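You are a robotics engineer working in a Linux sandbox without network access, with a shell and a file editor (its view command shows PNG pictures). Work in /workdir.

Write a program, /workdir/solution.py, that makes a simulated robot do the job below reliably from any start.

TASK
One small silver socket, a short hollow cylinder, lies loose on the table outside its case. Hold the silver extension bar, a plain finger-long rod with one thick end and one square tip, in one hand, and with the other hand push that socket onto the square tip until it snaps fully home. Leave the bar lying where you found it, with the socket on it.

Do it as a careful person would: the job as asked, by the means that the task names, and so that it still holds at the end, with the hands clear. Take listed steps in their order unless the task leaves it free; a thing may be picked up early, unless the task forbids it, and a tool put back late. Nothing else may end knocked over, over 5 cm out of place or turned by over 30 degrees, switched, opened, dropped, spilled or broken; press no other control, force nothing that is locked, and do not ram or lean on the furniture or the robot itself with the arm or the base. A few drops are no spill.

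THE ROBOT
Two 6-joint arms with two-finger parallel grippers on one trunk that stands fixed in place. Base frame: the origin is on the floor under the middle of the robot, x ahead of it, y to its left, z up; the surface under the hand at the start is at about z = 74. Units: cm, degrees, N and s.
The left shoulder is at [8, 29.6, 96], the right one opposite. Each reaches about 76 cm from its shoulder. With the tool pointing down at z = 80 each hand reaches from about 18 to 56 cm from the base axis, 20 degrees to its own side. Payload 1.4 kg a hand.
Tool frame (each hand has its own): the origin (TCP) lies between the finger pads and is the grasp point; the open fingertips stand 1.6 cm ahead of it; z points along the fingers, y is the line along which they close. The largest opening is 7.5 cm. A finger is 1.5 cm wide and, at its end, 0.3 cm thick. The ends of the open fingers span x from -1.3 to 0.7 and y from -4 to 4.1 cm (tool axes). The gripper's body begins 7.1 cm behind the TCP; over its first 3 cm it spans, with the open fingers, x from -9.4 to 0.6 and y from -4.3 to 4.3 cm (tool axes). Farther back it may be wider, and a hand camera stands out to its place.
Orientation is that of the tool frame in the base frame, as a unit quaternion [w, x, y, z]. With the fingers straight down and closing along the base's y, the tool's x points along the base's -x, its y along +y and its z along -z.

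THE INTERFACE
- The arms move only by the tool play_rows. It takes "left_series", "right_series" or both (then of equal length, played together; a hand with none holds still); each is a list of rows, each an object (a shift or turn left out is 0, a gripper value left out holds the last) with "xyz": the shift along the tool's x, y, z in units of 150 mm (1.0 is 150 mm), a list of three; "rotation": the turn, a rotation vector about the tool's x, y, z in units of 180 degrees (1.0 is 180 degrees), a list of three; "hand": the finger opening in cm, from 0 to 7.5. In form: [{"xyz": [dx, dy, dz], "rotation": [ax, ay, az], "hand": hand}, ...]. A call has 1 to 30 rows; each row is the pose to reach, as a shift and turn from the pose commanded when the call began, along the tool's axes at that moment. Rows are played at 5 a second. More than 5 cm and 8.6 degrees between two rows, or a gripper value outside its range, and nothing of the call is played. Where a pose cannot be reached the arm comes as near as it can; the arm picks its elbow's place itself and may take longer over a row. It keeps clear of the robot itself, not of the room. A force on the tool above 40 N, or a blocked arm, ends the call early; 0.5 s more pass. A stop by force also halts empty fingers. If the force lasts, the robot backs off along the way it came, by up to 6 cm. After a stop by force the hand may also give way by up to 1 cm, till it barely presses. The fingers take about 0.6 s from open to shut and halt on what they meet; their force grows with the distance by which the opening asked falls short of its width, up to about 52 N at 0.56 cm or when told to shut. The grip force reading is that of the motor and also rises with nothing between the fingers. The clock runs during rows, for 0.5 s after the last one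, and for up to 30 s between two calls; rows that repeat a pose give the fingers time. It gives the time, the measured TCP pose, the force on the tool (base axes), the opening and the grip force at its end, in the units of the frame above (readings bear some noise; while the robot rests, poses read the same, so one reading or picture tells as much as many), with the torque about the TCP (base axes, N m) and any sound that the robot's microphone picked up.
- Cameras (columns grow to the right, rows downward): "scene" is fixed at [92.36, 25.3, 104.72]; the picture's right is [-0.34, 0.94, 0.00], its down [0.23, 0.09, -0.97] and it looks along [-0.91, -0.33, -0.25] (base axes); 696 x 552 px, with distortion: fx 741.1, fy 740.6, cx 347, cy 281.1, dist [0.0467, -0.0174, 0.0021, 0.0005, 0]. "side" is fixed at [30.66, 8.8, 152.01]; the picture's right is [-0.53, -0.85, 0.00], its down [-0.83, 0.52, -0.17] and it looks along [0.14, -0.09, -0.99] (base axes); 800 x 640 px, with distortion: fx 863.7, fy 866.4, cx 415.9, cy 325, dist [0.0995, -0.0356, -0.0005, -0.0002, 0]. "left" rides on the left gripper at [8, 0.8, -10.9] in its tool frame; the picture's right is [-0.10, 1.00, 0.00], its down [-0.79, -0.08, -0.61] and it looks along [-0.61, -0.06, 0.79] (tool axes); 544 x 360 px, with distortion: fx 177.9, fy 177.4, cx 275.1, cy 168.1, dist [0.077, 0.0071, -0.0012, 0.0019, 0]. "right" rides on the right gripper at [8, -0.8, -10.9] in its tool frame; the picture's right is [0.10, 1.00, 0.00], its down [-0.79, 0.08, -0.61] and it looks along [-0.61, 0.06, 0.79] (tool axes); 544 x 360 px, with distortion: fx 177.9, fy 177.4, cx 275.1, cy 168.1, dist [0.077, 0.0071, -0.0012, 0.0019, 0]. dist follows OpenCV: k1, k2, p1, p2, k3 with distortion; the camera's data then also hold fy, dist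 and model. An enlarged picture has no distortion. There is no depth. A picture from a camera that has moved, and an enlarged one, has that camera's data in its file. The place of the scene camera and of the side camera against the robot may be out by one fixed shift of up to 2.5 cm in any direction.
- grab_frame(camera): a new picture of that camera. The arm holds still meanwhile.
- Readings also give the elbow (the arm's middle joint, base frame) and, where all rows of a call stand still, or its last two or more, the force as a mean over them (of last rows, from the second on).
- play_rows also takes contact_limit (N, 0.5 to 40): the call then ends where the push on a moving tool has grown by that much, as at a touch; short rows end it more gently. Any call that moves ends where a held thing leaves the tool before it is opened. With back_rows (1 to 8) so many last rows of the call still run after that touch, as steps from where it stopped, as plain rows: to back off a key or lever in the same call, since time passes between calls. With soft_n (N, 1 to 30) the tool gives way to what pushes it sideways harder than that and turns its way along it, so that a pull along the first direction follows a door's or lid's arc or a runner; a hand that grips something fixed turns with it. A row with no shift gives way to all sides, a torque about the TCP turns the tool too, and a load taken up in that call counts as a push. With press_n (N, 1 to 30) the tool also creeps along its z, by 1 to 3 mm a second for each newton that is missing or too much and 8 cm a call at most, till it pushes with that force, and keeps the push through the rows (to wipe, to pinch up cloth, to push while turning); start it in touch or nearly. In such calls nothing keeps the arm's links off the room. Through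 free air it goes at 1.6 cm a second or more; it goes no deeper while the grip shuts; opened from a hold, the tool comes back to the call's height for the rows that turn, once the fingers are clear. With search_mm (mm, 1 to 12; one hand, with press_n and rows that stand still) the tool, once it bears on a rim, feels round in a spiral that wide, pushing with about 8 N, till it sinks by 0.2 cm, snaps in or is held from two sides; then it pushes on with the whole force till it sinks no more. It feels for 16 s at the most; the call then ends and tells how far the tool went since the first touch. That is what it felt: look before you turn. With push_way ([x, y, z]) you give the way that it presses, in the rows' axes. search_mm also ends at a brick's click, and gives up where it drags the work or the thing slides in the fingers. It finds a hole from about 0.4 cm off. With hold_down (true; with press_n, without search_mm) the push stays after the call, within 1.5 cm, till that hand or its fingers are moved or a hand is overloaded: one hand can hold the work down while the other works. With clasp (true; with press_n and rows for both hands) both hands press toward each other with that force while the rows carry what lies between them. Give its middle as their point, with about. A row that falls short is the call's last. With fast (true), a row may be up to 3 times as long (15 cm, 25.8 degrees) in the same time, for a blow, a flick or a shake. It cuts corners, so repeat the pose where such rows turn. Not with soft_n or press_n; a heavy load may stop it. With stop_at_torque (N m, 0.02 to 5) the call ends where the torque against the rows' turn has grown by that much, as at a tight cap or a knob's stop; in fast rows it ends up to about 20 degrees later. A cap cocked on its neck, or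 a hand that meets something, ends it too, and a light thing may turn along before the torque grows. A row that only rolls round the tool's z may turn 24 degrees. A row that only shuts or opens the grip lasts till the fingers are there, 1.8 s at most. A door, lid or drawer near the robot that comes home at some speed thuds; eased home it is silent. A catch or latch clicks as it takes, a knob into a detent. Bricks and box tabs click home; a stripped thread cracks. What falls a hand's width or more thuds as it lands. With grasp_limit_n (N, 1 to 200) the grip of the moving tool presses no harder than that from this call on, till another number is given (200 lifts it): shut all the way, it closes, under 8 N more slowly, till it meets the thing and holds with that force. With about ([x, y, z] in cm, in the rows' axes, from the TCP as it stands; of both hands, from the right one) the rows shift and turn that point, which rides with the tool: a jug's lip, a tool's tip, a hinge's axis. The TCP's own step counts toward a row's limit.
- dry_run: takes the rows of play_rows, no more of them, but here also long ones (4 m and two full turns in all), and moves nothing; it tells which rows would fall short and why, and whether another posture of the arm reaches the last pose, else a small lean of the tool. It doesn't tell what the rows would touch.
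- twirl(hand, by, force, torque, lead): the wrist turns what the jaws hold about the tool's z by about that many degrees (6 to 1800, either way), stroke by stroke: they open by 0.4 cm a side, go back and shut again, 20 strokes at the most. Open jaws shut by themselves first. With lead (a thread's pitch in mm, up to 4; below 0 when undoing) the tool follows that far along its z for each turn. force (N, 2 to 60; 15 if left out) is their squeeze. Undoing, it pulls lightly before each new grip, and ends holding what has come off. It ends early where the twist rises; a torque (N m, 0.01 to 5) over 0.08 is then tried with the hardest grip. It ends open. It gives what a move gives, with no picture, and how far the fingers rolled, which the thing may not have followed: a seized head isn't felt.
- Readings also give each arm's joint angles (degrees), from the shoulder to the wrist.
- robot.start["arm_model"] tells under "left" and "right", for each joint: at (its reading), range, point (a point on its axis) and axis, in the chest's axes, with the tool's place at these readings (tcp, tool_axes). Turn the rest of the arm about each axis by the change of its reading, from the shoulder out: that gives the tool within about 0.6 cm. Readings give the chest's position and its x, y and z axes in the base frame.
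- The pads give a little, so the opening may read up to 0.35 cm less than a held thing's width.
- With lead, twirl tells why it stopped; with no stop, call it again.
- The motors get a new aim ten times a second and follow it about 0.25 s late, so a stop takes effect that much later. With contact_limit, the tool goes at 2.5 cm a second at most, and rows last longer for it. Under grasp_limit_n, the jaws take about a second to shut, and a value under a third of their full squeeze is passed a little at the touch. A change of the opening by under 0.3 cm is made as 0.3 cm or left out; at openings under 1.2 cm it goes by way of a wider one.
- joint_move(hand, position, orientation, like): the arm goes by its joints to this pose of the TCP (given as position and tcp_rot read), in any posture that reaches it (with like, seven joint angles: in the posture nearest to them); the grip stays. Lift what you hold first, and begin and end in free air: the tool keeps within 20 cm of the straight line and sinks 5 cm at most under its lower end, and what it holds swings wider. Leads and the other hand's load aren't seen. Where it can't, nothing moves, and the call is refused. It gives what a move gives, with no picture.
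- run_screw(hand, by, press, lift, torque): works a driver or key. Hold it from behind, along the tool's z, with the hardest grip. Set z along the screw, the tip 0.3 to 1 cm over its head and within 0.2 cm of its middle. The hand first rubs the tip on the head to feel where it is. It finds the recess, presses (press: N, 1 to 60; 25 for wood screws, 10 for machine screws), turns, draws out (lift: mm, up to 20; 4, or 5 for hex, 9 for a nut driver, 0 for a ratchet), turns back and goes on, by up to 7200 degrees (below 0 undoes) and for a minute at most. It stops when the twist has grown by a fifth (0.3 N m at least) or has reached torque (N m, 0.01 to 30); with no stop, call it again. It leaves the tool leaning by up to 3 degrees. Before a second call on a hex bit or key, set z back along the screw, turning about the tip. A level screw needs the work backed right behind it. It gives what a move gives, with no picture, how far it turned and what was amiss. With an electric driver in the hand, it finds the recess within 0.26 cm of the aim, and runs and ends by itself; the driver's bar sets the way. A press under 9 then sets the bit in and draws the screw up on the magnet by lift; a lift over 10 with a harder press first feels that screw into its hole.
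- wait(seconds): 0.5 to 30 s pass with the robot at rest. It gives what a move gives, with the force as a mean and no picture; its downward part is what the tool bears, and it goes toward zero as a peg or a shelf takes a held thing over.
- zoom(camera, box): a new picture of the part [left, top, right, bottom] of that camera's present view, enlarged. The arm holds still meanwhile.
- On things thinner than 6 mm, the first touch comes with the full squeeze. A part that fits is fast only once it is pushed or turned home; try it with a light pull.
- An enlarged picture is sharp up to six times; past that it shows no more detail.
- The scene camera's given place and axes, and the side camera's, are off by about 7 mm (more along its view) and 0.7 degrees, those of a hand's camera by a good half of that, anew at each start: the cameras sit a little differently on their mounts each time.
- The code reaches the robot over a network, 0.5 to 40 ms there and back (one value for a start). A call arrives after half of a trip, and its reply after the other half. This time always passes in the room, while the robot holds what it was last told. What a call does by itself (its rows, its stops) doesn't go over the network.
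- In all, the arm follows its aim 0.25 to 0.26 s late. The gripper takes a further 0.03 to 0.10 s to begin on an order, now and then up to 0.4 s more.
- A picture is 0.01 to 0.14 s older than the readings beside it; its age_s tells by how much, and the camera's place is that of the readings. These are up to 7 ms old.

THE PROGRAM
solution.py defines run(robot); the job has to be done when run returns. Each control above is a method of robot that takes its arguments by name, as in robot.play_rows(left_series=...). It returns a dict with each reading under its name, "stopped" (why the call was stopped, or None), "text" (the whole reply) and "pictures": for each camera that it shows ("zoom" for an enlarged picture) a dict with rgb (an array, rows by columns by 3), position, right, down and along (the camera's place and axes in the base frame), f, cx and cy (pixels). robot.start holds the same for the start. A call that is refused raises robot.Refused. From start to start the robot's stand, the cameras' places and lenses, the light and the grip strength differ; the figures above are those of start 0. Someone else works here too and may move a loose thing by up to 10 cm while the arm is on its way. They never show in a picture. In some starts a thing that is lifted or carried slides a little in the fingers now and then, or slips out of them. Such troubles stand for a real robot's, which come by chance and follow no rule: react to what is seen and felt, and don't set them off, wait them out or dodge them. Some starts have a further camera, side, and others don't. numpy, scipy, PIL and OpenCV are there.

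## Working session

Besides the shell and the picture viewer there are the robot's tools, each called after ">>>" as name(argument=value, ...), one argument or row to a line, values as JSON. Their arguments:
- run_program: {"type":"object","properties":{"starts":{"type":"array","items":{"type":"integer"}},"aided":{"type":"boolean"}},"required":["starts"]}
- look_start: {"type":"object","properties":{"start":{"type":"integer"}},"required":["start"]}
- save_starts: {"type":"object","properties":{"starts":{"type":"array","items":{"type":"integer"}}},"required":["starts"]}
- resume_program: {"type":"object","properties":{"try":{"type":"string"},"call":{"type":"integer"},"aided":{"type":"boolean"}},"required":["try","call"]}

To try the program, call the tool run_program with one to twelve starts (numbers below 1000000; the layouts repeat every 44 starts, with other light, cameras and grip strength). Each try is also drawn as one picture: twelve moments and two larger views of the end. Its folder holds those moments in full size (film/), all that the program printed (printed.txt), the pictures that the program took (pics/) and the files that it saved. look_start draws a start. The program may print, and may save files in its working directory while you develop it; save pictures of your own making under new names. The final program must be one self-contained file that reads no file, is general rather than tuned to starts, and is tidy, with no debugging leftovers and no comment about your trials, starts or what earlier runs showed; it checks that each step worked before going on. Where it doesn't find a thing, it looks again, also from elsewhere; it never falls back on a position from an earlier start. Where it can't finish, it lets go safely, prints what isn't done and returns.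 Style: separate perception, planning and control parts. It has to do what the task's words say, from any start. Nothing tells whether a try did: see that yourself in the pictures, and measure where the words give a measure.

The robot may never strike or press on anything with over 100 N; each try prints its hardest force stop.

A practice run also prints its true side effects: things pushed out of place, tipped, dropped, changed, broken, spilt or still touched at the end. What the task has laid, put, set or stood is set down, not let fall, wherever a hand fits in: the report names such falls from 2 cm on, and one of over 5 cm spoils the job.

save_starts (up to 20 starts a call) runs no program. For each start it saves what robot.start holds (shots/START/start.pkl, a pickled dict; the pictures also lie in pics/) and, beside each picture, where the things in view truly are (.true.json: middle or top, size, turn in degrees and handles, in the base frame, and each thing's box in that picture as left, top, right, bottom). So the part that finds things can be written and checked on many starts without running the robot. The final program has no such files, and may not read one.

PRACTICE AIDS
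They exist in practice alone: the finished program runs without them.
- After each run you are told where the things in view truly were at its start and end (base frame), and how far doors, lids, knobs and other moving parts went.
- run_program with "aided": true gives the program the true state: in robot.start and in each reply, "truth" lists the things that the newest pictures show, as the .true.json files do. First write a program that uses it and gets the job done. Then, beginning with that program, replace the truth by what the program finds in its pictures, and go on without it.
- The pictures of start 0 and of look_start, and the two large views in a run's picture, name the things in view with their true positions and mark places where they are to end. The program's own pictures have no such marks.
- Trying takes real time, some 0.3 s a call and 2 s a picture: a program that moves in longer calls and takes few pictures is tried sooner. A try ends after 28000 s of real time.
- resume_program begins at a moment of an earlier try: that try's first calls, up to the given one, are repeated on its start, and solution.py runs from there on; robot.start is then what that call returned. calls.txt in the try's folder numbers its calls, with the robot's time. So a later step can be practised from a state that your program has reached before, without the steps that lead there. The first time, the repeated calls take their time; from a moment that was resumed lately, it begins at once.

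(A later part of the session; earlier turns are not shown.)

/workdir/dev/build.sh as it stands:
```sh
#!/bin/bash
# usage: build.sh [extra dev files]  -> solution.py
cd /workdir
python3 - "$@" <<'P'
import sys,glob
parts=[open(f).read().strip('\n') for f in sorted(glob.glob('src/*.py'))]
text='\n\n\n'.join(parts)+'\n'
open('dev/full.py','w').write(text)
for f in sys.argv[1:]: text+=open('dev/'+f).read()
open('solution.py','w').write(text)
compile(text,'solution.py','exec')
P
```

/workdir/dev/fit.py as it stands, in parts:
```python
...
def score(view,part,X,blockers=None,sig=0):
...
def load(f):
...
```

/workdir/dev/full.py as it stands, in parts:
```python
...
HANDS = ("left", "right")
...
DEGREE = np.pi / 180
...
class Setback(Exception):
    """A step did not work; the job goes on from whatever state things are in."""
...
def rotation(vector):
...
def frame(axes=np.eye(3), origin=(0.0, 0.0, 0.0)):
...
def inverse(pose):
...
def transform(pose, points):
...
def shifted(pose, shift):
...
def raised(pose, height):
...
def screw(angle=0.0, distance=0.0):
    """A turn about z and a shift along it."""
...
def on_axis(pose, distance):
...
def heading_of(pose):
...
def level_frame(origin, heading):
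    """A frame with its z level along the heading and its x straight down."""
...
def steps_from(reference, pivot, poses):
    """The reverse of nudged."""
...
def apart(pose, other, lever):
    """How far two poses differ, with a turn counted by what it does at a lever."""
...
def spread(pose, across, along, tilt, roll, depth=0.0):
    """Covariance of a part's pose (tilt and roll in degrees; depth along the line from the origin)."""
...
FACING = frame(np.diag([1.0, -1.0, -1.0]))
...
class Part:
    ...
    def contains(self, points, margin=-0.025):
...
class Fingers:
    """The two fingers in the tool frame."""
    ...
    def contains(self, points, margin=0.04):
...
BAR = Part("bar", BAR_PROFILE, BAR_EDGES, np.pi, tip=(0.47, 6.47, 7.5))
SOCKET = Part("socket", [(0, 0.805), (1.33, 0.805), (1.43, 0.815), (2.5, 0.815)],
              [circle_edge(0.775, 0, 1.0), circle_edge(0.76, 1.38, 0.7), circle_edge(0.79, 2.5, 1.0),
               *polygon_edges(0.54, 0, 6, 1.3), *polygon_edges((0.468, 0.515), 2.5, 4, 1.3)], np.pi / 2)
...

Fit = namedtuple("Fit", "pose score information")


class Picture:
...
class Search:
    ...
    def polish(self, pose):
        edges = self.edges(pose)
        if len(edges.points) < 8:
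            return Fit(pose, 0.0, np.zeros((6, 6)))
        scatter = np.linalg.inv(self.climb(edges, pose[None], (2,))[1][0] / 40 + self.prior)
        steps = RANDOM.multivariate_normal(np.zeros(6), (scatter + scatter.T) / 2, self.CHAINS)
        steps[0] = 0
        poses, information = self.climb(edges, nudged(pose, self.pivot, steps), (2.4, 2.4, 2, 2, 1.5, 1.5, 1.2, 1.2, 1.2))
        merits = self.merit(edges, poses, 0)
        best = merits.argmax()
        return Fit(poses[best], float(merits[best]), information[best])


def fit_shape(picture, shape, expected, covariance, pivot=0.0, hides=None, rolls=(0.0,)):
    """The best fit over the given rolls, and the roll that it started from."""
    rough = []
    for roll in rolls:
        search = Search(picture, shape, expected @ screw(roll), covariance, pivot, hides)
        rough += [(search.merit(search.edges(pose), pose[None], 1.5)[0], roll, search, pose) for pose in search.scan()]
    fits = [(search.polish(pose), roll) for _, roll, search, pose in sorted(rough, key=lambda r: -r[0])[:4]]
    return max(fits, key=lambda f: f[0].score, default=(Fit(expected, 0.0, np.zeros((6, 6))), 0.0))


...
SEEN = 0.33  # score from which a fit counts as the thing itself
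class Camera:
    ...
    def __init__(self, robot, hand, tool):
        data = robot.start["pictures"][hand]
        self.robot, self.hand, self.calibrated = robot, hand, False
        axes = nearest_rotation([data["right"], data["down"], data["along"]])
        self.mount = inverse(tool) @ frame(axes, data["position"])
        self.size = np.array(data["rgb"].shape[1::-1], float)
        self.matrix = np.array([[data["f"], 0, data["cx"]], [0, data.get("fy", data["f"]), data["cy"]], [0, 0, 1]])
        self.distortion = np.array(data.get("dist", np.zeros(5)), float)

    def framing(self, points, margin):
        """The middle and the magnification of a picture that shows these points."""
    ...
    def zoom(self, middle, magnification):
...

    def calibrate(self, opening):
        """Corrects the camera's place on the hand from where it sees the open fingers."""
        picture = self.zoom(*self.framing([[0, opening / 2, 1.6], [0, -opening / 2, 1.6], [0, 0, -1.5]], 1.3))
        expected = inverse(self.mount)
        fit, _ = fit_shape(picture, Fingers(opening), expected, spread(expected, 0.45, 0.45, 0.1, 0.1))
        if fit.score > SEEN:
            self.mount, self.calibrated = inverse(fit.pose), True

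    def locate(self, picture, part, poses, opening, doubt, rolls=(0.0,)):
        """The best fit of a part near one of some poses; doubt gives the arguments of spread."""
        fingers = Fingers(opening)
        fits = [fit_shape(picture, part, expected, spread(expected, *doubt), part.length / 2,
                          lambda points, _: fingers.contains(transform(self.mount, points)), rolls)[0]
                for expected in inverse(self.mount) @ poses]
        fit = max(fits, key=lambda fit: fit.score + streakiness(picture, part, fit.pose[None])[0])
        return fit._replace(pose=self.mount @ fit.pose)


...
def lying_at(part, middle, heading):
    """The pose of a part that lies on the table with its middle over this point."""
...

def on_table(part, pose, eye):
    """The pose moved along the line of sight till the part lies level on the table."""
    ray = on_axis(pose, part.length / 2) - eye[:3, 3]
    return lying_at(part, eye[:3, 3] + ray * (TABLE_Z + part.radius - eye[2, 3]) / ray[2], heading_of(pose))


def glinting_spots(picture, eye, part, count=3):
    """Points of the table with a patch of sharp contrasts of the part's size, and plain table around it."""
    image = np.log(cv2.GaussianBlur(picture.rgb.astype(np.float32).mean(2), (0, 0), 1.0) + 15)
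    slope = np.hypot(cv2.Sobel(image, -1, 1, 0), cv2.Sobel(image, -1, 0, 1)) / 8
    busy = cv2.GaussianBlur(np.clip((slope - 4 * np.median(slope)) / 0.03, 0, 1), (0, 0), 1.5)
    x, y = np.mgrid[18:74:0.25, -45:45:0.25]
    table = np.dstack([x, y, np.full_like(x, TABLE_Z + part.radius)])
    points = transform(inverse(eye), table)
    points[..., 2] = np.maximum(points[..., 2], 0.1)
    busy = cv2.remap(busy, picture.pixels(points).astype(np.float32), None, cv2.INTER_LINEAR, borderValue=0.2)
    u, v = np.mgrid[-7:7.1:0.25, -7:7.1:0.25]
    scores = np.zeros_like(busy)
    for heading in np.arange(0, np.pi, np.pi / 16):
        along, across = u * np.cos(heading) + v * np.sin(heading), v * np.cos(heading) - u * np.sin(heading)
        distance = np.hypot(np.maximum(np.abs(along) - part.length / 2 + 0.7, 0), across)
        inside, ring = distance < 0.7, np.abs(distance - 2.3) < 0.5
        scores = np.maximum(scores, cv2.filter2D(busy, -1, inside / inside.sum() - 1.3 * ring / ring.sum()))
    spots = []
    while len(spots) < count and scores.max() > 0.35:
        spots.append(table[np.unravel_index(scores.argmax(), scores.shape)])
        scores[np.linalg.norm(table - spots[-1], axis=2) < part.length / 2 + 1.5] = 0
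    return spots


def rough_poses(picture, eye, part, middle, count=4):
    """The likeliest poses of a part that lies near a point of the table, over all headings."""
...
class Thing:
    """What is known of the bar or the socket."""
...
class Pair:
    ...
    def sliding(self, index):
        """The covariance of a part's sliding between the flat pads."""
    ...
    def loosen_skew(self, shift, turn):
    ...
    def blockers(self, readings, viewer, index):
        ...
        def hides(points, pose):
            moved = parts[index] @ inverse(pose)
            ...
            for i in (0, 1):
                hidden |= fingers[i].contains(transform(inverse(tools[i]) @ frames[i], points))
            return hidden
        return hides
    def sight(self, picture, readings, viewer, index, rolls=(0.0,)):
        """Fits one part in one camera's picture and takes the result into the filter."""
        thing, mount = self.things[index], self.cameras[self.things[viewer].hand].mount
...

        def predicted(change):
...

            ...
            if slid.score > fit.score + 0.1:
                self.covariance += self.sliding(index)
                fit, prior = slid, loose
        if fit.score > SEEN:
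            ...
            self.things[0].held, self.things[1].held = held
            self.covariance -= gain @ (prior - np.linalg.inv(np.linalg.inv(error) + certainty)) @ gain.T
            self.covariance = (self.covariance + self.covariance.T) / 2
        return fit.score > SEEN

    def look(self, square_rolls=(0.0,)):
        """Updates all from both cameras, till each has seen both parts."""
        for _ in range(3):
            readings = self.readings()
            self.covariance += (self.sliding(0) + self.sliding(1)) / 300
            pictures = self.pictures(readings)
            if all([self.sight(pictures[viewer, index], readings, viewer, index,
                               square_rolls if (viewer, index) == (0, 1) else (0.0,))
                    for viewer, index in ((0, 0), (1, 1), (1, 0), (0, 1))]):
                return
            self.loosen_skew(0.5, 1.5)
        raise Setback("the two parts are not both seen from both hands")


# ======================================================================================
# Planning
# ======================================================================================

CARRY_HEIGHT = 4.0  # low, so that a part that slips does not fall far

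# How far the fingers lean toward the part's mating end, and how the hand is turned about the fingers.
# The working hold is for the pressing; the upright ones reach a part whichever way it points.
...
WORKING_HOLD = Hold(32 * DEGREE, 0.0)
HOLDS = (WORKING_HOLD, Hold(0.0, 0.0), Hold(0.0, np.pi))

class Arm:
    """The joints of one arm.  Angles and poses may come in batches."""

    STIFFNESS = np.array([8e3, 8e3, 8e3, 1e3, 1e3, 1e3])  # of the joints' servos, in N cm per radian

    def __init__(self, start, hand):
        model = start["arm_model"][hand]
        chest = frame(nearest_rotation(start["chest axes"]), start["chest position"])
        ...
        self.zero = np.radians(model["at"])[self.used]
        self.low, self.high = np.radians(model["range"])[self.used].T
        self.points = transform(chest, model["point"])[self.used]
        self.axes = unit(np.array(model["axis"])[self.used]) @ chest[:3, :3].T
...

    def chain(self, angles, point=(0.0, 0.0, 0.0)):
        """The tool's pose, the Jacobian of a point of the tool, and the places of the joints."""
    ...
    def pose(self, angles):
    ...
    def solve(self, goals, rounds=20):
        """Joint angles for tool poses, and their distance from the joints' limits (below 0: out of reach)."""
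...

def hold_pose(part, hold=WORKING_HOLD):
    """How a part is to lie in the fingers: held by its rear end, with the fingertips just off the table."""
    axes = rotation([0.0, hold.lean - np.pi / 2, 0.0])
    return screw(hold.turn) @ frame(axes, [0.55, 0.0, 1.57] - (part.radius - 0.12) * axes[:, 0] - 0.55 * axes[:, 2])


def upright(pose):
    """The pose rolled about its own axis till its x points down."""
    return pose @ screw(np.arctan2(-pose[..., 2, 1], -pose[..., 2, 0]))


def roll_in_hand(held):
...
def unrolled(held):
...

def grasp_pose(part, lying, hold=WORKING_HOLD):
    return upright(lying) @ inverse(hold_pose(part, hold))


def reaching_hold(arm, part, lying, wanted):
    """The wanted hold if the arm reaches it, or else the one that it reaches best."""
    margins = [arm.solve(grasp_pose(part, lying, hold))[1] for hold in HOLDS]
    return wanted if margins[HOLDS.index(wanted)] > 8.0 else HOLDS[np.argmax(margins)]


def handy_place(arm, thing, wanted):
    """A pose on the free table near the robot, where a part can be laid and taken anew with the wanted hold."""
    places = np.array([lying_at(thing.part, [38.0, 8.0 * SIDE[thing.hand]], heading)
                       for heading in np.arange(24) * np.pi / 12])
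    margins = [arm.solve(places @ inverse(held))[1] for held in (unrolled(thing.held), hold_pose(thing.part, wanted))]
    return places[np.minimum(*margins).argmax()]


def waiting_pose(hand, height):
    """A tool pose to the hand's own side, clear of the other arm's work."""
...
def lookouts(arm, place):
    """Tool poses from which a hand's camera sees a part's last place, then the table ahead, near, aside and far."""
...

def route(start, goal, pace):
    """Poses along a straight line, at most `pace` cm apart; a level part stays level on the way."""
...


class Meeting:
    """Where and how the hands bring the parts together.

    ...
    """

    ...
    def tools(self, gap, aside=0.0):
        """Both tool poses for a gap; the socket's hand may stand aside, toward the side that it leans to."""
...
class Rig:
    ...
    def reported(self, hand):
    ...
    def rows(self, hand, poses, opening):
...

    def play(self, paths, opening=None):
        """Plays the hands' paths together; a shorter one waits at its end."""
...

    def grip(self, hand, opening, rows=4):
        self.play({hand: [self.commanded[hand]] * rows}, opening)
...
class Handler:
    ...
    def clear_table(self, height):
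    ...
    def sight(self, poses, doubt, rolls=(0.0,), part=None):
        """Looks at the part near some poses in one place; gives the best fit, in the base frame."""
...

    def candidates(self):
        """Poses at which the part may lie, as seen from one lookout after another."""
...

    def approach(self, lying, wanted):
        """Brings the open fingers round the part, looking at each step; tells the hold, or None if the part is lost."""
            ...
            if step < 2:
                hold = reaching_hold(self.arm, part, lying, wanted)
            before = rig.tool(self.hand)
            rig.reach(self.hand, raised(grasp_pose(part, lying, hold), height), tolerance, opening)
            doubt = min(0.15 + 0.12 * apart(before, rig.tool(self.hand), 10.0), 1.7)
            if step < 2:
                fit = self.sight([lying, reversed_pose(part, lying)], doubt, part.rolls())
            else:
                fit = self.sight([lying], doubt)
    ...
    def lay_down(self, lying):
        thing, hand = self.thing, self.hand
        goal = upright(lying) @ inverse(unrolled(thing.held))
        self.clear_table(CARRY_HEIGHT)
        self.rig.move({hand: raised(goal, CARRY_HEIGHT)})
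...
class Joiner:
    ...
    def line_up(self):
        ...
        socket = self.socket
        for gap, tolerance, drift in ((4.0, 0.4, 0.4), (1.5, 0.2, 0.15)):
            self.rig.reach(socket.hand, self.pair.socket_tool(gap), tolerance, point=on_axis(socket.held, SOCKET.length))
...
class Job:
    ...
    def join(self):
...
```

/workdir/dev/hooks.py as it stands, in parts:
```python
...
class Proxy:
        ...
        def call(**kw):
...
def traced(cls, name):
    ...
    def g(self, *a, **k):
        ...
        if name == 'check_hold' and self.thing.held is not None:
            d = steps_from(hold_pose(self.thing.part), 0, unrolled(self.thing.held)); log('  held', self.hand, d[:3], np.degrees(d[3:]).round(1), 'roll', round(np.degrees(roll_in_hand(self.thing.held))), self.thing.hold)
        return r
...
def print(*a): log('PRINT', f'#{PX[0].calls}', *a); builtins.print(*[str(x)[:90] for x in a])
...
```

>>> run_program(
  starts=[13],
  aided=true,
)

```text
start 13: the program ran to its end; ended at 23 s after 14 calls; force stops 0; side effects: none; picture: runs/030_start13/film.png
truly, at the start (base frame, cm): extension bar middle [53.0, 6.3, 74.7], turned 0.0 degrees; 10 mm socket middle [49.7, 0.0, 74.8], turned -90.0 degrees; 2.1 mm hex key middle [59.8, -14.6, 74.4], turned -170.0 degrees; 2.2 mm hex key middle [61.7, -11.9, 75.7], turned -74.0 degrees; 2 mm hex key middle [61.7, -12.2, 75.7], turned -74.0 degrees; 2.5 mm hex key middle [61.7, -11.5, 75.7], turned -74.0 degrees; 3 mm hex key middle [61.7, -10.9, 75.7], turned -74.0 degrees; 1.5 mm hex key middle [61.8, -12.6, 75.7], turned -74.0 degrees; 4 mm hex key middle [60.8, -14.0, 74.2], turned 8.0 degrees; hex key holder middle [63.0, -10.3, 74.9], turned -74.0 degrees; 4.5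 mm hex key middle [62.7, -11.6, 75.2], turned -74.0 degrees; 3.5 mm hex key middle [62.8, -12.8, 75.2], turned -74.0 degrees; 5 mm hex key middle [62.8, -10.9, 75.2], turned -74.0 degrees; 6 mm hex key middle [62.8, -10.0, 75.2], turned -74.0 degrees; red test lead middle [57.0, -33.6, 76.5]; black test lead middle [56.4, -33.3, 74.7]
truly, at the end (base frame, cm): extension bar middle [53.0, 6.3, 74.7], turned 0.0 degrees; 10 mm socket middle [49.7, 0.0, 74.8], turned -90.0 degrees; 2.1 mm hex key middle [59.8, -14.6, 74.4], turned -170.0 degrees; 2.2 mm hex key middle [61.7, -11.9, 75.7], turned -74.0 degrees; 2 mm hex key middle [61.7, -12.2, 75.7], turned -74.0 degrees; 2.5 mm hex key middle [61.7, -11.5, 75.7], turned -74.0 degrees; 3 mm hex key middle [61.7, -10.9, 75.7], turned -74.0 degrees; 1.5 mm hex key middle [61.8, -12.6, 75.7], turned -74.0 degrees; 4 mm hex key middle [60.8, -14.0, 74.2], turned 8.0 degrees; hex key holder middle [63.0, -10.3, 74.9], turned -74.0 degrees; 4.5 mm hex key middle [62.7, -11.6, 75.2], turned -74.0 degrees; 3.5 mm hex key middle [62.8, -12.8, 75.2], turned -74.0 degrees; 5 mm hex key middle [62.8, -10.9, 75.2], turned -74.0 degrees; 6 mm hex key middle [62.8, -10.0, 75.2], turned -74.0 degrees; red test lead middle [57.0, -33.6, 76.5]; black test lead middle [56.4, -33.3, 74.7]
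truly, parts that move: socket case lid turns from 0 (shut) to 165 (open) degrees: -0 at the start, -0 to -0 on the way, -0 at the end
as far as the arm can: row 8 (row 8: joint 4 at its end (1 is at the shoulder); short by 1.4 cm and 0.0 degrees)', "right joints allow a turn about the tool's z of: [90.0, -10.0]"]
['stopped', 'text', 'clock', 'left_position', 'left_tcp_rot', 'left_wrist_force', 'left_moment', 'left_width', 'left_gripper_force', 'left_joint angles', 'left_elbow', 'right_position', 'right_tcp_rot', 'right_wrist_force', 'right_moment', 'right_width', 'right_gripper_force', 'right_joint angles', 'right_elbow', 'right hand out of reach, approached as far as the arm can', "right joints allow a turn about the tool's z of", 'chest position', 'chest axes', 'truth', 'pictures']
sync 5.1 off [ 0.09  0.05 -0.5 ] [-0.11  0.35 -0.11] [25.57 55.3  35.9  80.11 89.42 25.6 ] []
a 7.2 off [-0.02 -0.12 -0.31] [-0.46  0.57  0.12] [31.95 28.58 82.73 68.81 89.39 31.54] ["right joints allow a turn about the tool's z of: [80.0, -160.0]"]
b 8.3 off [ 0.01 -0.14 -0.27] [-0.35  0.57  0.23] [34.37 22.89 90.93 66.2  89.32 33.9 ] ["right joints allow a turn about the tool's z of: [80.0, -160.0]"]
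near 11.6 off [ 6.04 -3.12  0.17] [0.23 0.46 0.23] [ 78.61  14.49 101.19  63.22  89.57  78.12] ["right hand out of reach, approached as far as the arm can: row 14 (row 14: the arm would meet the robot's body; short by 1.0 cm and 0.0 degrees)", "right joints allow a turn about the tool's z of: [30.0, 0.0]"]
sync 12.3 off [-0.01  0.    0.02] [-0.    0.11  0.  ] [ 78.59  14.43 101.21  63.22  89.47  78.11] []
a 16.2 off [-0.04 -0.13  0.11] [-0.11 -0.46  0.11] [32.1  27.29 83.51 68.21 89.69 31.72] ["right joints allow a turn about the tool's z of: [80.0, -160.0]"]
b 17.4 off [ 0.21 -0.26 -0.31] [-0.46  0.11  0.11] [34.18 22.82 91.03 65.88 89.69 33.75] ["right joints allow a turn about the tool's z of: [80.0, -160.0]"]
other 19.4 off [ -2.34 -33.46   0.2 ] [ 0.46 -0.46  0.11] [46.24 41.13 61.34 76.03 89.5  45.84] ['right hand out of reach, approached as far as the arm can: row 8 (row 8: the arm would meet the other arm; short by 1.5 cm and 0.0 degrees)', "right joints allow a turn about the tool's z of: [70.0, 0.0]"]
sync 20.2 off [0.12 0.04 0.11] [ 0.34 -0.23  0.11] [46.19 41.1  61.1  75.99 89.5  45.77] []
a 22.3 off [-0.06 -0.01 -0.41] [-0.46  0.46 -0.11] [32.18 28.58 82.94 68.52 89.51 32.08] ["right joints allow a turn about the tool's z of: [80.0, -160.0]"]
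b 23.4 off [ 0.09 -0.25 -0.28] [-0.57  0.57  0.12] [34.22 22.91 90.93 66.23 89.51 33.89] ["right joints allow a turn about the tool's z of: [80.0, -160.0]"]
```

```bash
cd /workdir && head -c 700 runs/030_start13/printed.txt; python3 - <<'P'
import pickle,numpy as np
np.set_printoptions(precision=2, suppress=True, linewidth=200)
exec(open('/workdir/dev/full.py').read())
st=pickle.load(open('/workdir/shots/13/start.pkl','rb'))
a=Arm(st,'right')
print(); print(np.degrees(a.low),np.degrees(a.high)); print(a.points, a.axes, np.degrees(a.zero))
for e in range(0,50,5):
    q=np.radians([28,60,e,50,70,-50]); t,J,p=a.chain(q); print(e, np.linalg.norm(p[3]-p[1]).round(2), np.linalg.svd(J*np.array([1,1,1,20,20,20])[:,None])[1][-1].round(2))
P
```

```text
[-148.  -88.    2.  -88.    2. -118.] [173. 118. 175.  88. 178. 118.]
a 1.2 off [-0.09  0.11  0.11] [ 0.23 -0.34 -0.  ] [32.29 27.38 83.41 68.12 89.38 32.08] ["right joints allow a turn about the tool's z of: [80.0, -160.0]"]
b 2.3 off [ 0.1  -0.08 -0.28] [-0.35  0.57  0.12] [34.33 23.   90.81 66.12 89.3  33.99] ["right joints allow a turn about the tool's z of: [80.0, -160.0]"]
far 4.4 off [-13.74   1.35   0.51] [ 3.46 -7.68 -0.17] [25.59 54.81 35.61 80.6  89.5  25.5 ] ['right hand out of reach, approached as far as the arm can: row 8 (row 8: joint 4 at its end (1 is at the shoulder); short by 1.4 cm and 0.0 degrees)', "right joints allow a turn about the tool's z of: [90.0, -10.0]"]
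['stop
[-148.  -88.    2.  -88.    2. -118.] [173. 118. 175.  88. 178. 118.]
[[  6.02 -30.    91.92]
 [  7.67 -28.87  96.01]
 [ 15.9  -23.2  120.44]
 [ 36.4   -9.12 116.24]
 [ 39.73  -6.83 108.89]
 [ 36.49  -9.01 105.31]] [[ 0.    0.    1.  ]
 [-0.57  0.82  0.  ]
 [-0.57  0.82  0.  ]
 [-0.57  0.82  0.  ]
 [-0.82 -0.57 -0.01]
 [ 0.    0.02 -1.  ]] [34.5  22.25 91.1  65.97 89.35 34.29]
0 51.25 1.73
5 51.47 1.08
10 51.59 0.46
15 51.61 0.15
20 51.54 0.73
25 51.37 1.28
30 51.1 1.82
35 50.73 2.34
40 50.27 2.83
45 49.71 3.31
```

```bash
cd /workdir && python3 - <<'P'
import re
def sub(f, old, new):
    s=open(f).read(); assert s.count(old)==1, (f, old[:60], s.count(old)); open(f,'w').write(s.replace(old,new))

# --- planning
g='src/g_plan.py'
sub(g,'''        self.low, self.high = np.radians(model["range"])[self.used].T
''','''        self.low, self.high = (np.radians(model["range"])[self.used] + [2 * DEGREE, -2 * DEGREE]).T
        self.low[2] = max(self.low[2], self.STRAIGHTEST_ELBOW)
''')
sub(g,'''in N cm per radian

''','''in N cm per radian
    STRAIGHTEST_ELBOW = 26 * DEGREE

''')
s=open(g).read()
old=s[s.index('def route('):s.index('class Meeting:')]
sub(g,old,'''def route(arm, start, goal, pace):
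    """Poses at most `pace` cm apart, as near to a straight line as the arm reaches; a level part stays level."""
    level = grasp_pose(BAR, level_frame([0.0, 0.0, 0.0], 0.0))[:3, :3]
    ends = np.array([start, goal])
    line = np.linspace(*np.c_[ends[:, :3, 3], Rotation.from_matrix(ends[:, :3, :3] @ level.T).as_euler("ZYX")], 25)
    angles = arm.solve(frame(Rotation.from_euler("ZYX", line[:, 3:]).as_matrix() @ level, line[:, :3]))[0]
    poses = arm.pose(angles)
    shifts, turns = np.linalg.norm(steps_from(poses[:-1], 0.0, poses[1:]).reshape(-1, 2, 3), axis=2).T
    progress = np.r_[0.0, np.cumsum(np.maximum(shifts / pace, turns / (6 * DEGREE)) + 1e-6)]
    share = np.linspace(0.0, 1.0, int(1.3 * progress[-1]) + 2)[1:]
    share -= 0.3 * np.sin(2 * np.pi * share) / (2 * np.pi)
    return arm.pose(np.transpose([np.interp(share * progress[-1], progress, joint) for joint in angles.T]))


''')

# --- rig
h='src/h_rig.py'
s=open(h).read()
old=s[s.index('    def play(self'):s.index('    def grip(self')]
sub(h,old,'''    def call(self, control, **arguments):
        try:
            self.reading = control(**arguments)
        except self.robot.Refused as refusal:
            raise Setback(f"a move was refused: {refusal}") from refusal
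        self.snapped |= "snap" in self.reading["text"]
        if self.reading["stopped"]:
            self.commanded = {hand: self.reported(hand) for hand in HANDS}
            raise Setback(self.reading["stopped"].split(";")[0])

    def anchor(self):
        """Commands the arms to stay where they are, so that their command is known again."""
        self.commanded = {hand: self.reported(hand) for hand in HANDS}
        for hand, reading in zip(HANDS, [self.reading] * 2):
            self.call(self.robot.joint_move, hand=hand, position=reading[hand + "_position"],
                      orientation=reading[hand + "_tcp_rot"], like=reading[hand + "_joint angles"])

    def play(self, paths, opening=None):
        """Plays the hands' paths together; a shorter one waits at its end."""
        count = max(len(path) for path in paths.values())
        for first in range(0, count, 30):
            numbers = np.arange(first, min(first + 30, count))
            pieces = {hand: np.asarray(path)[np.minimum(numbers, len(path) - 1)] for hand, path in paths.items()}
            self.call(self.robot.play_rows,
                      **{hand + "_series": self.rows(hand, piece, opening) for hand, piece in pieces.items()})
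            if "out of reach" in self.reading["text"]:
                self.anchor()
                raise Setback("an arm fell short of its path")
            self.commanded.update({hand: piece[-1] for hand, piece in pieces.items()})

    def move(self, goals, opening=None, pace=2.5):
        paths = {hand: route(self.arms[hand], self.commanded[hand], goal, pace) for hand, goal in goals.items()}
        self.play({hand: [*path, path[-1]] for hand, path in paths.items()}, opening)

''')
sub(h,'''        for hand, reading in zip(HANDS, [self.reading] * 2):
            self.call''','''        reading = self.reading
        for hand in HANDS:
            self.call''')

# --- camera
d='src/d_camera.py'
sub(d,"self.robot, self.hand, self.calibrated = robot, hand, False","self.robot, self.hand, self.calibration_score = robot, hand, SEEN")
sub(d,"        self.mount = inverse(tool) @ frame(axes, data[\"position\"])","        self.mount = self.given_mount = inverse(tool) @ frame(axes, data[\"position\"])")
s=open(d).read()
old=s[s.index('    def calibrate('):s.index('    def locate(')]
sub(d,old,'''    def calibrate(self, opening):
        """Corrects the camera's place on the hand from where it sees the open fingers; the clearest view counts."""
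        picture = self.zoom(*self.framing([[0, opening / 2, 1.6], [0, -opening / 2, 1.6], [0, 0, -1.5]], 2.2))
        expected = inverse(self.given_mount)
        fit, _ = fit_shape(picture, Fingers(opening), expected, spread(expected, 0.5, 0.5, 0.1, 0.1))
        if fit.score > self.calibration_score:
            self.mount, self.calibration_score = inverse(fit.pose), fit.score

''')

# --- search
e='src/e_search.py'
s=open(e).read()
old=s[s.index('def on_table('):s.index('def glinting_spots')]
sub(e,old,'''def levelled(part, pose):
    """The pose turned about the part's middle till the part lies level."""
    return level_frame(on_axis(pose, part.length / 2), heading_of(pose)) @ screw(0.0, -part.length / 2)


''')

# --- pair
f='src/f_pair.py'
sub(f,'''                hidden |= fingers[i].contains(transform(inverse(tools[i]) @ frames[i], points))
''','''                margin = 0.15 if i == viewer != index else 0.04  # or their outline would pass for the far part's
                hidden |= fingers[i].contains(transform(inverse(tools[i]) @ frames[i], points), margin)
''')
sub(f,'''        """Fits one part in one camera's picture and takes the result into the filter."""''','''        """Fits one part in one camera's picture, takes the result into the filter and gives its score."""''')
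sub(f,'''                self.covariance += self.sliding(index)
''','''                self.covariance = self.covariance + self.sliding(index)
''')
sub(f,'''            self.covariance -= gain @ (prior - np.linalg.inv(np.linalg.inv(error) + certainty)) @ gain.T
            self.covariance = (self.covariance + self.covariance.T) / 2
        return fit.score > SEEN
''','''            covariance = self.covariance - gain @ (prior - np.linalg.inv(np.linalg.inv(error) + certainty)) @ gain.T
            self.covariance = (covariance + covariance.T) / 2
        return fit.score

    def state(self):
        return self.things[0].held, self.things[1].held, self.skew, self.covariance.copy()

    def restore(self, state):
        self.things[0].held, self.things[1].held, self.skew, covariance = state
        self.covariance = covariance.copy()
''')
s=open(f).read()
old=s[s.index('    def look(self'):]
sub(f,old,'''    def look(self, square_rolls=(0.0,)):
        """Updates all from both cameras, till each has seen both parts; either camera is tried as the leading one."""
        rolls = (square_rolls, (0.0,))
        for _ in range(3):
            readings = self.readings()
            self.covariance += (self.sliding(0) + self.sliding(1)) / 300
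            pictures = self.pictures(readings)
            own_scores = [self.sight(pictures[i, i], readings, i, i) for i in (0, 1)]
            before, trials = self.state(), []
            for viewers in ((0, 1), (1, 0)):
                scores = [self.sight(pictures[i, 1 - i], readings, i, 1 - i, rolls[i]) for i in viewers]
                if min(own_scores + scores) > SEEN:
                    trials.append((sum(scores), self.state()))
                self.restore(before)
            if trials:
                self.restore(max(trials, key=lambda trial: trial[0])[1])
                return
            self.loosen_skew(0.5, 1.5)
        raise Setback("the two parts are not both seen from both hands")
''')

# --- job
j='src/i_job.py'
s=open(j).read()
old=s[s.index('    def candidates('):s.index('    def approach(')]
sub(j,old,'''    def survey(self):
        """The likeliest fit of the part in the camera's present view of the table, in the base frame."""
        camera, part, tool, opening = self.camera, self.thing.part, self.rig.tool(self.hand), self.rig.opening(self.hand)
        camera.calibrate(opening)
        eye, fits = tool @ camera.mount, []
        for spot in glinting_spots(camera.zoom([camera.matrix[0, 2], 0.0], 2.5), eye, part):
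            picture = camera.zoom(*camera.framing(transform(inverse(tool), [spot]), part.length / 2 + 1.5))
            fits.append(camera.locate(picture, part, inverse(tool) @ rough_poses(picture, eye, part, spot),
                                      opening, (0.2, 0.25, 5.0, 10.0, 1.8), part.rolls()[::2]))
        fit = max(fits, key=lambda fit: fit.score, default=NO_FIT)
        return fit._replace(pose=tool @ fit.pose)

    def candidates(self):
        """Poses at which the part may lie, as seen from one lookout after another."""
        for lookout in lookouts(self.arm, self.thing.place):
            self.clear_table(9.0)
            self.rig.move({self.hand: lookout}, 7.5, 3.5)
            fit = self.survey()
            if fit.score > SEEN - 0.1:
                yield levelled(self.thing.part, fit.pose)

''')
sub(j,'''            doubt = min(0.15 + 0.12 * apart(before, rig.tool(self.hand), 10.0), 1.7)
''','''            doubt = min(0.15 + 0.12 * apart(before, rig.tool(self.hand), 10.0), 1.7)
            if step == 0:
                self.camera.calibrate(rig.opening(self.hand))
''')
sub(j,"((4.0, 0.4, 0.4), (1.5, 0.2, 0.15))","((4.0, 0.4, 0.6), (1.5, 0.2, 0.15))")
c='src/c_fit.py'
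sub(c,'''Fit = namedtuple("Fit", "pose score information")
''','''Fit = namedtuple("Fit", "pose score information")
NO_FIT = Fit(np.eye(4), 0.0, np.zeros((6, 6)))
''')
sub(c,"return Fit(pose, 0.0, np.zeros((6, 6)))","return NO_FIT._replace(pose=pose)")
sub(c,"default=(Fit(expected, 0.0, np.zeros((6, 6))), 0.0))","default=(NO_FIT._replace(pose=expected), 0.0))")
P
dev/build.sh hooks.py && python3 - <<'P'
import pickle,numpy as np,time
np.set_printoptions(precision=2, suppress=True, linewidth=200)
exec(open('/workdir/dev/full.py').read())
st=pickle.load(open('/workdir/shots/13/start.pkl','rb'))
A={h:Arm(st,h) for h in HANDS}
for bar,sock in (((48,1.2),(44.7,-5)),((53,6.2),(49.7,0)),((53,-3.8),(49.7,-10)),((53,1.2),(49.7,-5))):
    for h,p,m,hd in (('left',BAR,bar,-90),('right',SOCKET,sock,0),('right',SOCKET,sock,180)):
        l=lying_at(p,m,hd*DEGREE); print(h,m,hd,[A[h].solve(raised(grasp_pose(p,l),z))[1].round() for z in (0,5,9)], np.degrees(A[h].solve(grasp_pose(p,l))[0]).round())
for h in HANDS:
    print([A[h].solve(l)[1].round() for l in lookouts(A[h],lying_at(SOCKET,(58,0),0))], A[h].solve(waiting_pose(h,14))[1], A[h].solve(waiting_pose(h,4))[1])
a=A['right']; s=next(lookouts(a,None)); g=raised(grasp_pose(SOCKET,lying_at(SOCKET,(55,2),-83*DEGREE)),9)
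t=time.time(); r=route(a,s,g,2.5); print(time.time()-t,len(r)); d=steps_from(r[:-1],0,r[1:]); print(np.linalg.norm(d[:,:3],axis=1),np.degrees(np.linalg.norm(d[:,3:],axis=1))); print(steps_from(r[-1],0,g))
g=shifted(s,[0.01,0,0]); r=route(a,s,g,2.5); print(len(r), steps_from(r[-1],0,g)*1e4)
P
```

```text
left (48, 1.2) -90 [np.float64(55.0), np.float64(47.0), np.float64(40.0)] [ 26.  52.  82.  31.  61. -60.]
right (44.7, -5) 0 [np.float64(67.0), np.float64(67.0), np.float64(62.0)] [ 38.  41. 106.   7. 109.  33.]
right (44.7, -5) 180 [np.float64(-73.0), np.float64(-80.0), np.float64(-88.0)] [  29.   87.   26.   86.   72. -116.]
left (53, 6.2) -90 [np.float64(41.0), np.float64(36.0), np.float64(29.0)] [ 18.  60.  67.  42.  60. -69.]
right (49.7, 0) 0 [np.float64(55.0), np.float64(53.0), np.float64(49.0)] [ 39.  53.  81.  19. 109.  34.]
right (49.7, 0) 180 [np.float64(-135.0), np.float64(-136.0), np.float64(-140.0)] [  32.  103.   26.   86.   76. -116.]
left (53, -3.8) -90 [np.float64(22.0), np.float64(18.0), np.float64(10.0)] [ 28.  69.  48.  46.  62. -58.]
right (49.7, -10) 0 [np.float64(71.0), np.float64(71.0), np.float64(64.0)] [ 28.  43. 102.   6. 104.  24.]
right (49.7, -10) 180 [np.float64(-100.0), np.float64(-105.0), np.float64(-113.0)] [  22.   94.   26.   86.   77. -116.]
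left (53, 1.2) -90 [np.float64(34.0), np.float64(31.0), np.float64(25.0)] [ 23.  63.  60.  43.  61. -63.]
right (49.7, -5) 0 [np.float64(67.0), np.float64(65.0), np.float64(58.0)] [ 34.  48.  93.  12. 107.  29.]
right (49.7, -5) 180 [np.float64(-115.0), np.float64(-118.0), np.float64(-123.0)] [  28.   98.   26.   86.   76. -116.]
[np.float64(39.0), np.float64(16.0), np.float64(9.0), np.float64(2.0), np.float64(25.0), np.float64(19.0)] 43.36039537396268 30.9363139921046
[np.float64(39.0), np.float64(16.0), np.float64(9.0), np.float64(25.0), np.float64(2.0), np.float64(19.0)] 43.37420688915302 30.948244371867712
0.007588863372802734 28
[0.92 0.96 1.01 1.08 1.15 1.24 1.32 1.41 1.79 2.17 2.38 2.44 1.88 1.11 2.44 2.38 2.3  2.2  2.09 1.96 1.84 1.71 1.6  1.5  1.42 1.36 1.33] [3.27 3.4  3.59 3.83 4.11 4.41 4.71 5.01 4.23 2.8  2.74 2.93 3.22 3.93 3.13 3.1  2.35 2.24 2.12 2.29 3.07 2.99 2.91 1.89 1.64 1.64 1.61]
[14.59 11.1  23.98  0.13 -0.29 -0.12]
1 [-0. -0.  0.  0. -0. -0.]
```

```bash
cd /workdir && python3 - <<'P'
def sub(f, old, new):
    s=open(f).read(); assert s.count(old)==1, (f, old[:60], s.count(old)); open(f,'w').write(s.replace(old,new))
g='src/g_plan.py'
s=open(g).read()
old=s[s.index('def route('):s.index('class Meeting:')]
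sub(g,old,'''def resampled(wanted, known, angles):
    return np.transpose([np.interp(wanted, known, joint) for joint in angles.T])


def route(arm, start, goal, pace):
    """Poses at most `pace` cm apart on a straight line, along which a level part stays level.

    Where the arm cannot follow the line, it goes by its joints to where it can again, or stops.
    """
    level = grasp_pose(BAR, level_frame([0.0, 0.0, 0.0], 0.0))[:3, :3]
    ends = np.array([start, goal])
    line = np.linspace(*np.c_[ends[:, :3, 3], Rotation.from_matrix(ends[:, :3, :3] @ level.T).as_euler("ZYX")], 40)
    angles, margins = arm.solve(frame(Rotation.from_euler("ZYX", line[:, 3:]).as_matrix() @ level, line[:, :3]))
    reached = np.union1d(0, np.flatnonzero(margins > -0.5))
    angles = resampled(np.arange(len(line)), reached, angles[reached])
    poses = arm.pose(angles)
    shifts, turns = np.linalg.norm(steps_from(poses[:-1], 0.0, poses[1:]).reshape(-1, 2, 3), axis=2).T
    progress = np.r_[0.0, np.cumsum(np.maximum(shifts / pace, turns / (6 * DEGREE)) + 1e-6)]
    share = np.linspace(0.0, 1.0, int(1.3 * progress[-1]) + 2)[1:]
    share -= 0.3 * np.sin(2 * np.pi * share) / (2 * np.pi)
    return arm.pose(resampled(share * progress[-1], progress, angles))


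''')
s=open(g).read()
old=s[s.index('def reaching_hold('):s.index('def handy_place(')]
sub(g,old,'''def reaching_hold(arm, part, lying, wanted):
    """The wanted hold if the arm reaches it, or else the one that it reaches best, if any."""
    grasps = np.array([grasp_pose(part, lying, hold) for hold in HOLDS])
    margins = np.minimum(arm.solve(grasps)[1] - 4.0, arm.solve(raised(grasps, 7.0))[1])
    if margins[HOLDS.index(wanted)] > 0.0:
        return wanted
    return HOLDS[margins.argmax()] if margins.max() > 0.0 else None


''')
j='src/i_job.py'
sub(j,'''                hold = reaching_hold(self.arm, part, lying, wanted)
''','''                hold = reaching_hold(self.arm, part, lying, wanted)
            if hold is None:
                return None
''')
P
dev/build.sh hooks.py && python3 - <<'P'
import pickle,numpy as np,time
np.set_printoptions(precision=2, suppress=True, linewidth=200)
exec(open('/workdir/dev/full.py').read())
st=pickle.load(open('/workdir/shots/13/start.pkl','rb'))
A={h:Arm(st,h) for h in HANDS}
a=A['right']; s=next(lookouts(a,None)); g=raised(grasp_pose(SOCKET,lying_at(SOCKET,(55,2),-83*DEGREE)),9)
t=time.time(); r=route(a,s,g,2.5); print(time.time()-t,len(r)); d=steps_from(r[:-1],0,r[1:]); print(np.linalg.norm(d[:,:3],axis=1),np.degrees(np.linalg.norm(d[:,3:],axis=1))); print(steps_from(r[-1],0,g))
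# reach maps: share of headings with some hold
for part in (SOCKET,BAR):
  for h in HANDS:
    print(part.name,h)
    for x in (36,40,44,48,52,55,58,61,64):
        print(x,' '.join('%2d'%sum(reaching_hold(A[h],part,lying_at(part,(x,y),hd*np.pi/6),WORKING_HOLD) is not None for hd in range(12)) for y in range(16,-21,-4)))
P
```

```text
0.009488582611083984 8
[1.14 1.43 1.63 1.63 1.43 1.14 0.94] [4.06 5.08 5.8  5.8  5.08 4.06 3.33]
[10.64  1.72 -7.76 -0.1  -0.06 -0.82]
socket left
36 12 12 12 12 12 12 10  8  5  3
40 12 12 12 12 12 10  8  5  4  3
44 12 12 12 12 10  8  6  4  3  0
48 12 12 12  9  8  5  4  2  1  0
52 10  8  8  5  5  4  3  1  0  0
55  8  8  6  5  3  3  1  0  0  0
58  6  4  4  3  3  1  0  0  0  0
61  4  4  3  2  0  0  0  0  0  0
64  2  2  1  0  0  0  0  0  0  0
socket right
36  5  8 10 12 12 12 12 12 12 12
40  4  5  8 10 12 12 12 12 12 12
44  3  4  6  8 10 12 12 12 12 12
48  0  2  4  5  8  9 12 12 12 12
52  0  0  3  4  5  5  8  8 10 12
55  0  0  1  3  3  5  6  8  8  8
58  0  0  0  1  3  3  4  4  6  7
61  0  0  0  0  0  2  3  4  4  4
64  0  0  0  0  0  0  1  2  2  3
bar left
36 12 12 12 12 12 11  8  7  5  3
40 12 12 12 12 11  8  8  5  4  3
44 12 12 12 10  8  8  6  4  4  2
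48 12 10  9  7  7  5  4  4  2  0
52  8  8  7  5  5  4  4  2  0  0
55  8  8  5  5  4  3  3  1  0  0
58  6  5  4  4  3  3  1  0  0  0
61  4  4  4  3  3  1  0  0  0  0
64  4  3  2  2  0  0  0  0  0  0
bar right
36  5  7  8 11 12 12 12 12 12 12
40  4  5  8  8 11 12 12 12 12 12
44  4  4  6  8  8 10 12 12 12 12
48  2  4  4  5  7  7  9 10 12 12
52  0  2  4  4  5  5  7  8  8  9
55  0  1  3  3  4  5  5  8  8  8
58  0  0  1  3  3  4  4  5  6  6
61  0  0  0  1  3  3  4  4  4  4
64  0  0  0  0  0  2  2  3  4  4
```

```bash
cd /workdir && python3 - <<'P'
def sub(f, old, new):
    s=open(f).read(); assert s.count(old)==1, (f, old[:60], s.count(old)); open(f,'w').write(s.replace(old,new))
g='src/g_plan.py'
s=open(g).read()
old=s[s.index('# How far the fingers lean'):s.index('class Arm:')]
sub(g,old,'''# How far the fingers lean toward the part's mating end, how the hand is turned about the fingers, and
# how far it cants about the part's axis.  The working hold is for the pressing; the others, best first,
# reach a part that points another way or lies far out.
Hold = namedtuple("Hold", "lean turn cant")
HOLDS = [Hold(*np.radians([lean, turn, cant])) for cant in (0, 12, -12, 22, -22)
         for lean, turn in ((32, 0), (0, 0), (0, 180), (-32, 180))]
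WORKING_HOLD = HOLDS[0]


''')
s=open(g).read()
old=s[s.index('def hold_pose('):s.index('def upright(')]
sub(g,old,'''def hold_pose(part, hold=WORKING_HOLD):
    """How a part is to lie in the fingers: held by its rear end, with the fingertips just off the table."""
    axes = rotation([0.0, hold.lean - np.pi / 2, 0.0])
    overlap = part.radius - 0.12 - 0.8 * abs(hold.cant)
    tip = [0.55 * np.sign(hold.lean + 1e-6), 0.0, 1.57]
    return screw(hold.turn) @ frame(axes, tip - overlap * axes[:, 0] - 0.55 * axes[:, 2])


''')
sub(g,"return upright(lying) @ inverse(hold_pose(part, hold))","return upright(lying) @ screw(hold.cant) @ inverse(hold_pose(part, hold))")
s=open(g).read()
old=s[s.index('def reaching_hold('):s.index('def handy_place(')]
sub(g,old,'''def reaching_hold(arm, part, lying, wanted):
    """The wanted hold if the arm reaches it, or else the best one that it reaches, if any."""
    holds = [wanted] + HOLDS
    grasps = np.array([grasp_pose(part, lying, hold) for hold in holds])
    margins = np.minimum(arm.solve(grasps)[1] - 4.0, arm.solve(raised(grasps, 7.0))[1])
    return next((hold for hold, margin in zip(holds, margins) if margin > 0.0), None)


''')
P
dev/build.sh hooks.py && python3 - <<'P'
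import pickle,numpy as np,time
np.set_printoptions(precision=2, suppress=True, linewidth=200)
exec(open('/workdir/dev/full.py').read())
st=pickle.load(open('/workdir/shots/13/start.pkl','rb'))
A={h:Arm(st,h) for h in HANDS}
for h in HOLDS[:4]: print(h, hold_pose(SOCKET,h)[:3,3], hold_pose(SOCKET,h)[:3,2], transform(grasp_pose(SOCKET,level_frame([0,0,.805],0),h),[[0.55,0,1.6],[-0.52,0,1.6],[8,0,-10.9]]).tolist())
for part,h in ((SOCKET,'right'),(BAR,'left')):
    print(part.name,h)
    for x in (40,44,48,52,55,58,61,64):
        R=lambda y,hd: reaching_hold(A[h],part,lying_at(part,(x,y),hd*np.pi/6),WORKING_HOLD)
        I=lambda r: -1 if r is None else HOLDS.index(r)
        print(x,' '.join('%2d'%sum(R(y,hd) is not None for hd in range(12)) for y in range(16,-21,-4)),'  |  ',' '.join('%2d'%I(R(y,0 if part is SOCKET else -3)) for y in range(16,-21,-4)))
P
```

```text
Hold(lean=np.float64(0.5585053606381855), turn=np.float64(0.0), cant=np.float64(0.0)) [0.65 0.   0.7 ] [-0.85  0.    0.53] [[0.5658975779269961, 0.0, 0.09455855711530736], [1.4733090408143719, 0.0, 0.6615721698448367], [-12.376051541353437, 0.0, 6.747261240533257]]
Hold(lean=np.float64(0.0), turn=np.float64(0.0), cant=np.float64(0.0)) [1.1  0.   0.88] [-1.  0.  0.] [[0.5500000000000002, 0.0, 0.08999999999999986], [1.62, 0.0, 0.0900000000000003], [-6.900000000000002, 0.0, 12.589999999999998]]
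Hold(lean=np.float64(0.0), turn=np.float64(3.141592653589793), cant=np.float64(0.0)) [-1.1   0.    0.88] [ 1. -0.  0.] [[1.6500000000000004, -6.735557395310444e-17, 0.0900000000000003], [0.5800000000000002, 6.368163355566237e-17, 0.08999999999999986], [9.099999999999998, -9.797174393178826e-16, 12.590000000000002]]
Hold(lean=np.float64(-0.5585053606381855), turn=np.float64(3.141592653589793), cant=np.float64(0.0)) [-0.28  0.    1.28] [ 0.85 -0.   -0.53] [[0.5341024220730037, -6.735557395310444e-17, 0.09455855711530736], [-0.3733090408143721, 6.368163355566237e-17, 0.6615721698448365], [13.476051541353437, -9.797174393178826e-16, 6.747261240533259]]
socket right
40 12 12 12 12 12 12 12 12 12 12   |    0  0  0  0  0  0  0  0  0  0
44 12 12 12 12 12 12 12 12 12 12   |    4  0  0  0  0  0  0  0  0  0
48 12 12 12 12 12 12 12 12 12 12   |    4  4  0  0  0  0  0  0  0  0
52  4 12 12 12 12 12 12 12 12 12   |   12  4  0  0  0  0  0  0  0  0
55  0  5 12 12 12 12 12 12 12 12   |   -1 12  4  0  0  0  0  0  0  0
58  0  0  7  9 12 12 12 12 12 12   |   -1 -1 12  4  0  0  0  0  0  0
61  0  0  0  7  8 12 12 12 12 12   |   -1 -1 -1 12  4  0  0  0  0  0
64  0  0  0  0  4  8 12 12 12 12   |   -1 -1 -1 -1 12  4  4  0  0  0
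bar left
40 12 12 12 12 12 12 12 12 12 11   |    0  0  0  0  0  0  0  0  0  0
44 12 12 12 12 12 12 12 12 12  8   |    0  0  0  0  0  0  0  0  0  4
48 12 12 12 12 12 12 12 12 10  4   |    0  0  0  0  0  0  0  0  4 12
52 12 12 12 12 12 12 12 10  4  1   |    0  0  0  0  0  0  0  4 12 12
55 12 12 12 12 12 11 10  5  2  0   |    0  0  0  0  0  4  4 12 12 -1
58 12 12 12 12 11  8  5  3  0  0   |    0  0  4  4  4  4 12 12 -1 -1
61 12 12 12 11  7  5  3  0  0  0   |    4  4  4  4 12 12 12 -1 -1 -1
64 12 11 10  7  4  2  0  0  0  0   |   12 12 12 12 12 -1 -1 -1 -1 -1
```

```bash
cd /workdir && python3 - <<'P'
def sub(f, old, new):
    s=open(f).read(); assert s.count(old)==1, (f, old[:60], s.count(old)); open(f,'w').write(s.replace(old,new))
g='src/g_plan.py'
s=open(g).read()
old=s[s.index('# How far the fingers lean'):s.index('class Arm:')]
sub(g,old,'''# How far the hand leans back along the part, whether the mating end points at the hand's camera, and how
# far the hand cants about the part's axis.  The working hold is for the pressing; the others, best first,
# reach a part that points another way or lies far out.
Hold = namedtuple("Hold", "lean backward cant")
HOLDS = [Hold(lean * DEGREE, backward, cant * DEGREE)
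         for cant in (0, 12, -12, 22, -22) for backward in (False, True) for lean in (32, 0)]
WORKING_HOLD = HOLDS[0]


''')
s=open(g).read()
old=s[s.index('def hold_pose('):s.index('def upright(')]
sub(g,old,'''def hold_pose(part, hold=WORKING_HOLD):
    """How a part is to lie in the fingers: held by its rear end, with the fingertips just off the table."""
    axes = rotation([0.0, hold.lean - np.pi / 2, 0.0])
    overlap = part.radius - 0.12 - 0.8 * abs(hold.cant)
    over_fingertip = frame(axes, [0.55, 0.0, 1.57] - overlap * axes[:, 0])
    return over_fingertip @ (FACING @ screw(0.0, -1.55) if hold.backward else screw(0.0, -0.55))


''')
sub(g,'''def grasp_pose(part, lying, hold=WORKING_HOLD):
    return upright(lying) @ screw(hold.cant) @ inverse(hold_pose(part, hold))
''','''def grasp_pose(part, lying, hold=WORKING_HOLD):
    return upright(lying) @ screw(hold.cant) @ inverse(hold_pose(part, hold))


def release_pose(thing, lying):
    """The tool pose at which a held part lies so on the table."""
    return upright(lying) @ screw(thing.hold.cant if thing.hold else 0.0) @ inverse(unrolled(thing.held))
''')
sub(g,'''    margins = [arm.solve(places @ inverse(held))[1] for held in (unrolled(thing.held), hold_pose(thing.part, wanted))]
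    return places[np.minimum(*margins).argmax()]
''','''    margins = [arm.solve(tools)[1] for tools in (release_pose(thing, places), grasp_pose(thing.part, places, wanted))]
    return places[np.minimum(*margins).argmax()]
''')
j='src/i_job.py'
sub(j,'''        goal = upright(lying) @ inverse(unrolled(thing.held))
''','''        goal = release_pose(thing, lying)
''')
P
sed -i 's/Hold(lean=/Hold(/' dev/hooks.py; sed -i "s/, self.thing.hold)$/, self.thing.hold and HOLDS.index(self.thing.hold))/" dev/hooks.py; dev/build.sh hooks.py && python3 - <<'P'
import pickle,numpy as np,time
np.set_printoptions(precision=2, suppress=True, linewidth=200)
exec(open('/workdir/dev/full.py').read())
st=pickle.load(open('/workdir/shots/13/start.pkl','rb'))
A={h:Arm(st,h) for h in HANDS}
for h in HOLDS[:5]: print(transform(grasp_pose(SOCKET,level_frame([0,0,.805],0),h),[[0.55,0,1.6],[-0.52,0,1.6],[8,0,-10.9]]).round(2).tolist(), roll_in_hand(hold_pose(SOCKET,h)))
for i in (0,1,2,3,4,14,15):
    t=Thing(BAR,'left'); t.hold=HOLDS[i]; t.held=hold_pose(BAR,t.hold)
    p=handy_place(A['left'],t,WORKING_HOLD); print(i,np.degrees(heading_of(p)),A['left'].solve(release_pose(t,p))[1],A['left'].solve(grasp_pose(BAR,p))[1])
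P
```

```text
[[0.57, 0.0, 0.09], [1.47, 0.0, 0.66], [-12.38, 0.0, 6.75]] -0.0
[[0.55, 0.0, 0.09], [1.62, 0.0, 0.09], [-6.9, 0.0, 12.59]] -0.0
[[1.53, 0.0, 0.09], [0.63, 0.0, 0.66], [14.48, 0.0, 6.75]] -0.0
[[1.55, 0.0, 0.09], [0.48, 0.0, 0.09], [9.0, 0.0, 12.59]] -0.0
[[0.57, 0.11, 0.27], [1.47, -0.01, 0.83], [-12.38, -1.27, 6.78]] -0.0
0 -90.00000000000001 52.209864777697526 52.209864777697526
1 -90.00000000000001 47.9679610220168 52.209864777697526
2 -120.00000000000001 15.119646720392039 16.336202340157307
3 45.00000000000001 26.130913241568923 23.190506648089563
4 15.000000000000002 52.43261590649323 49.86635443977607
14 -120.00000000000001 13.301363714399464 16.336202340157307
15 -120.00000000000001 32.74752809756772 16.336202340157307
```

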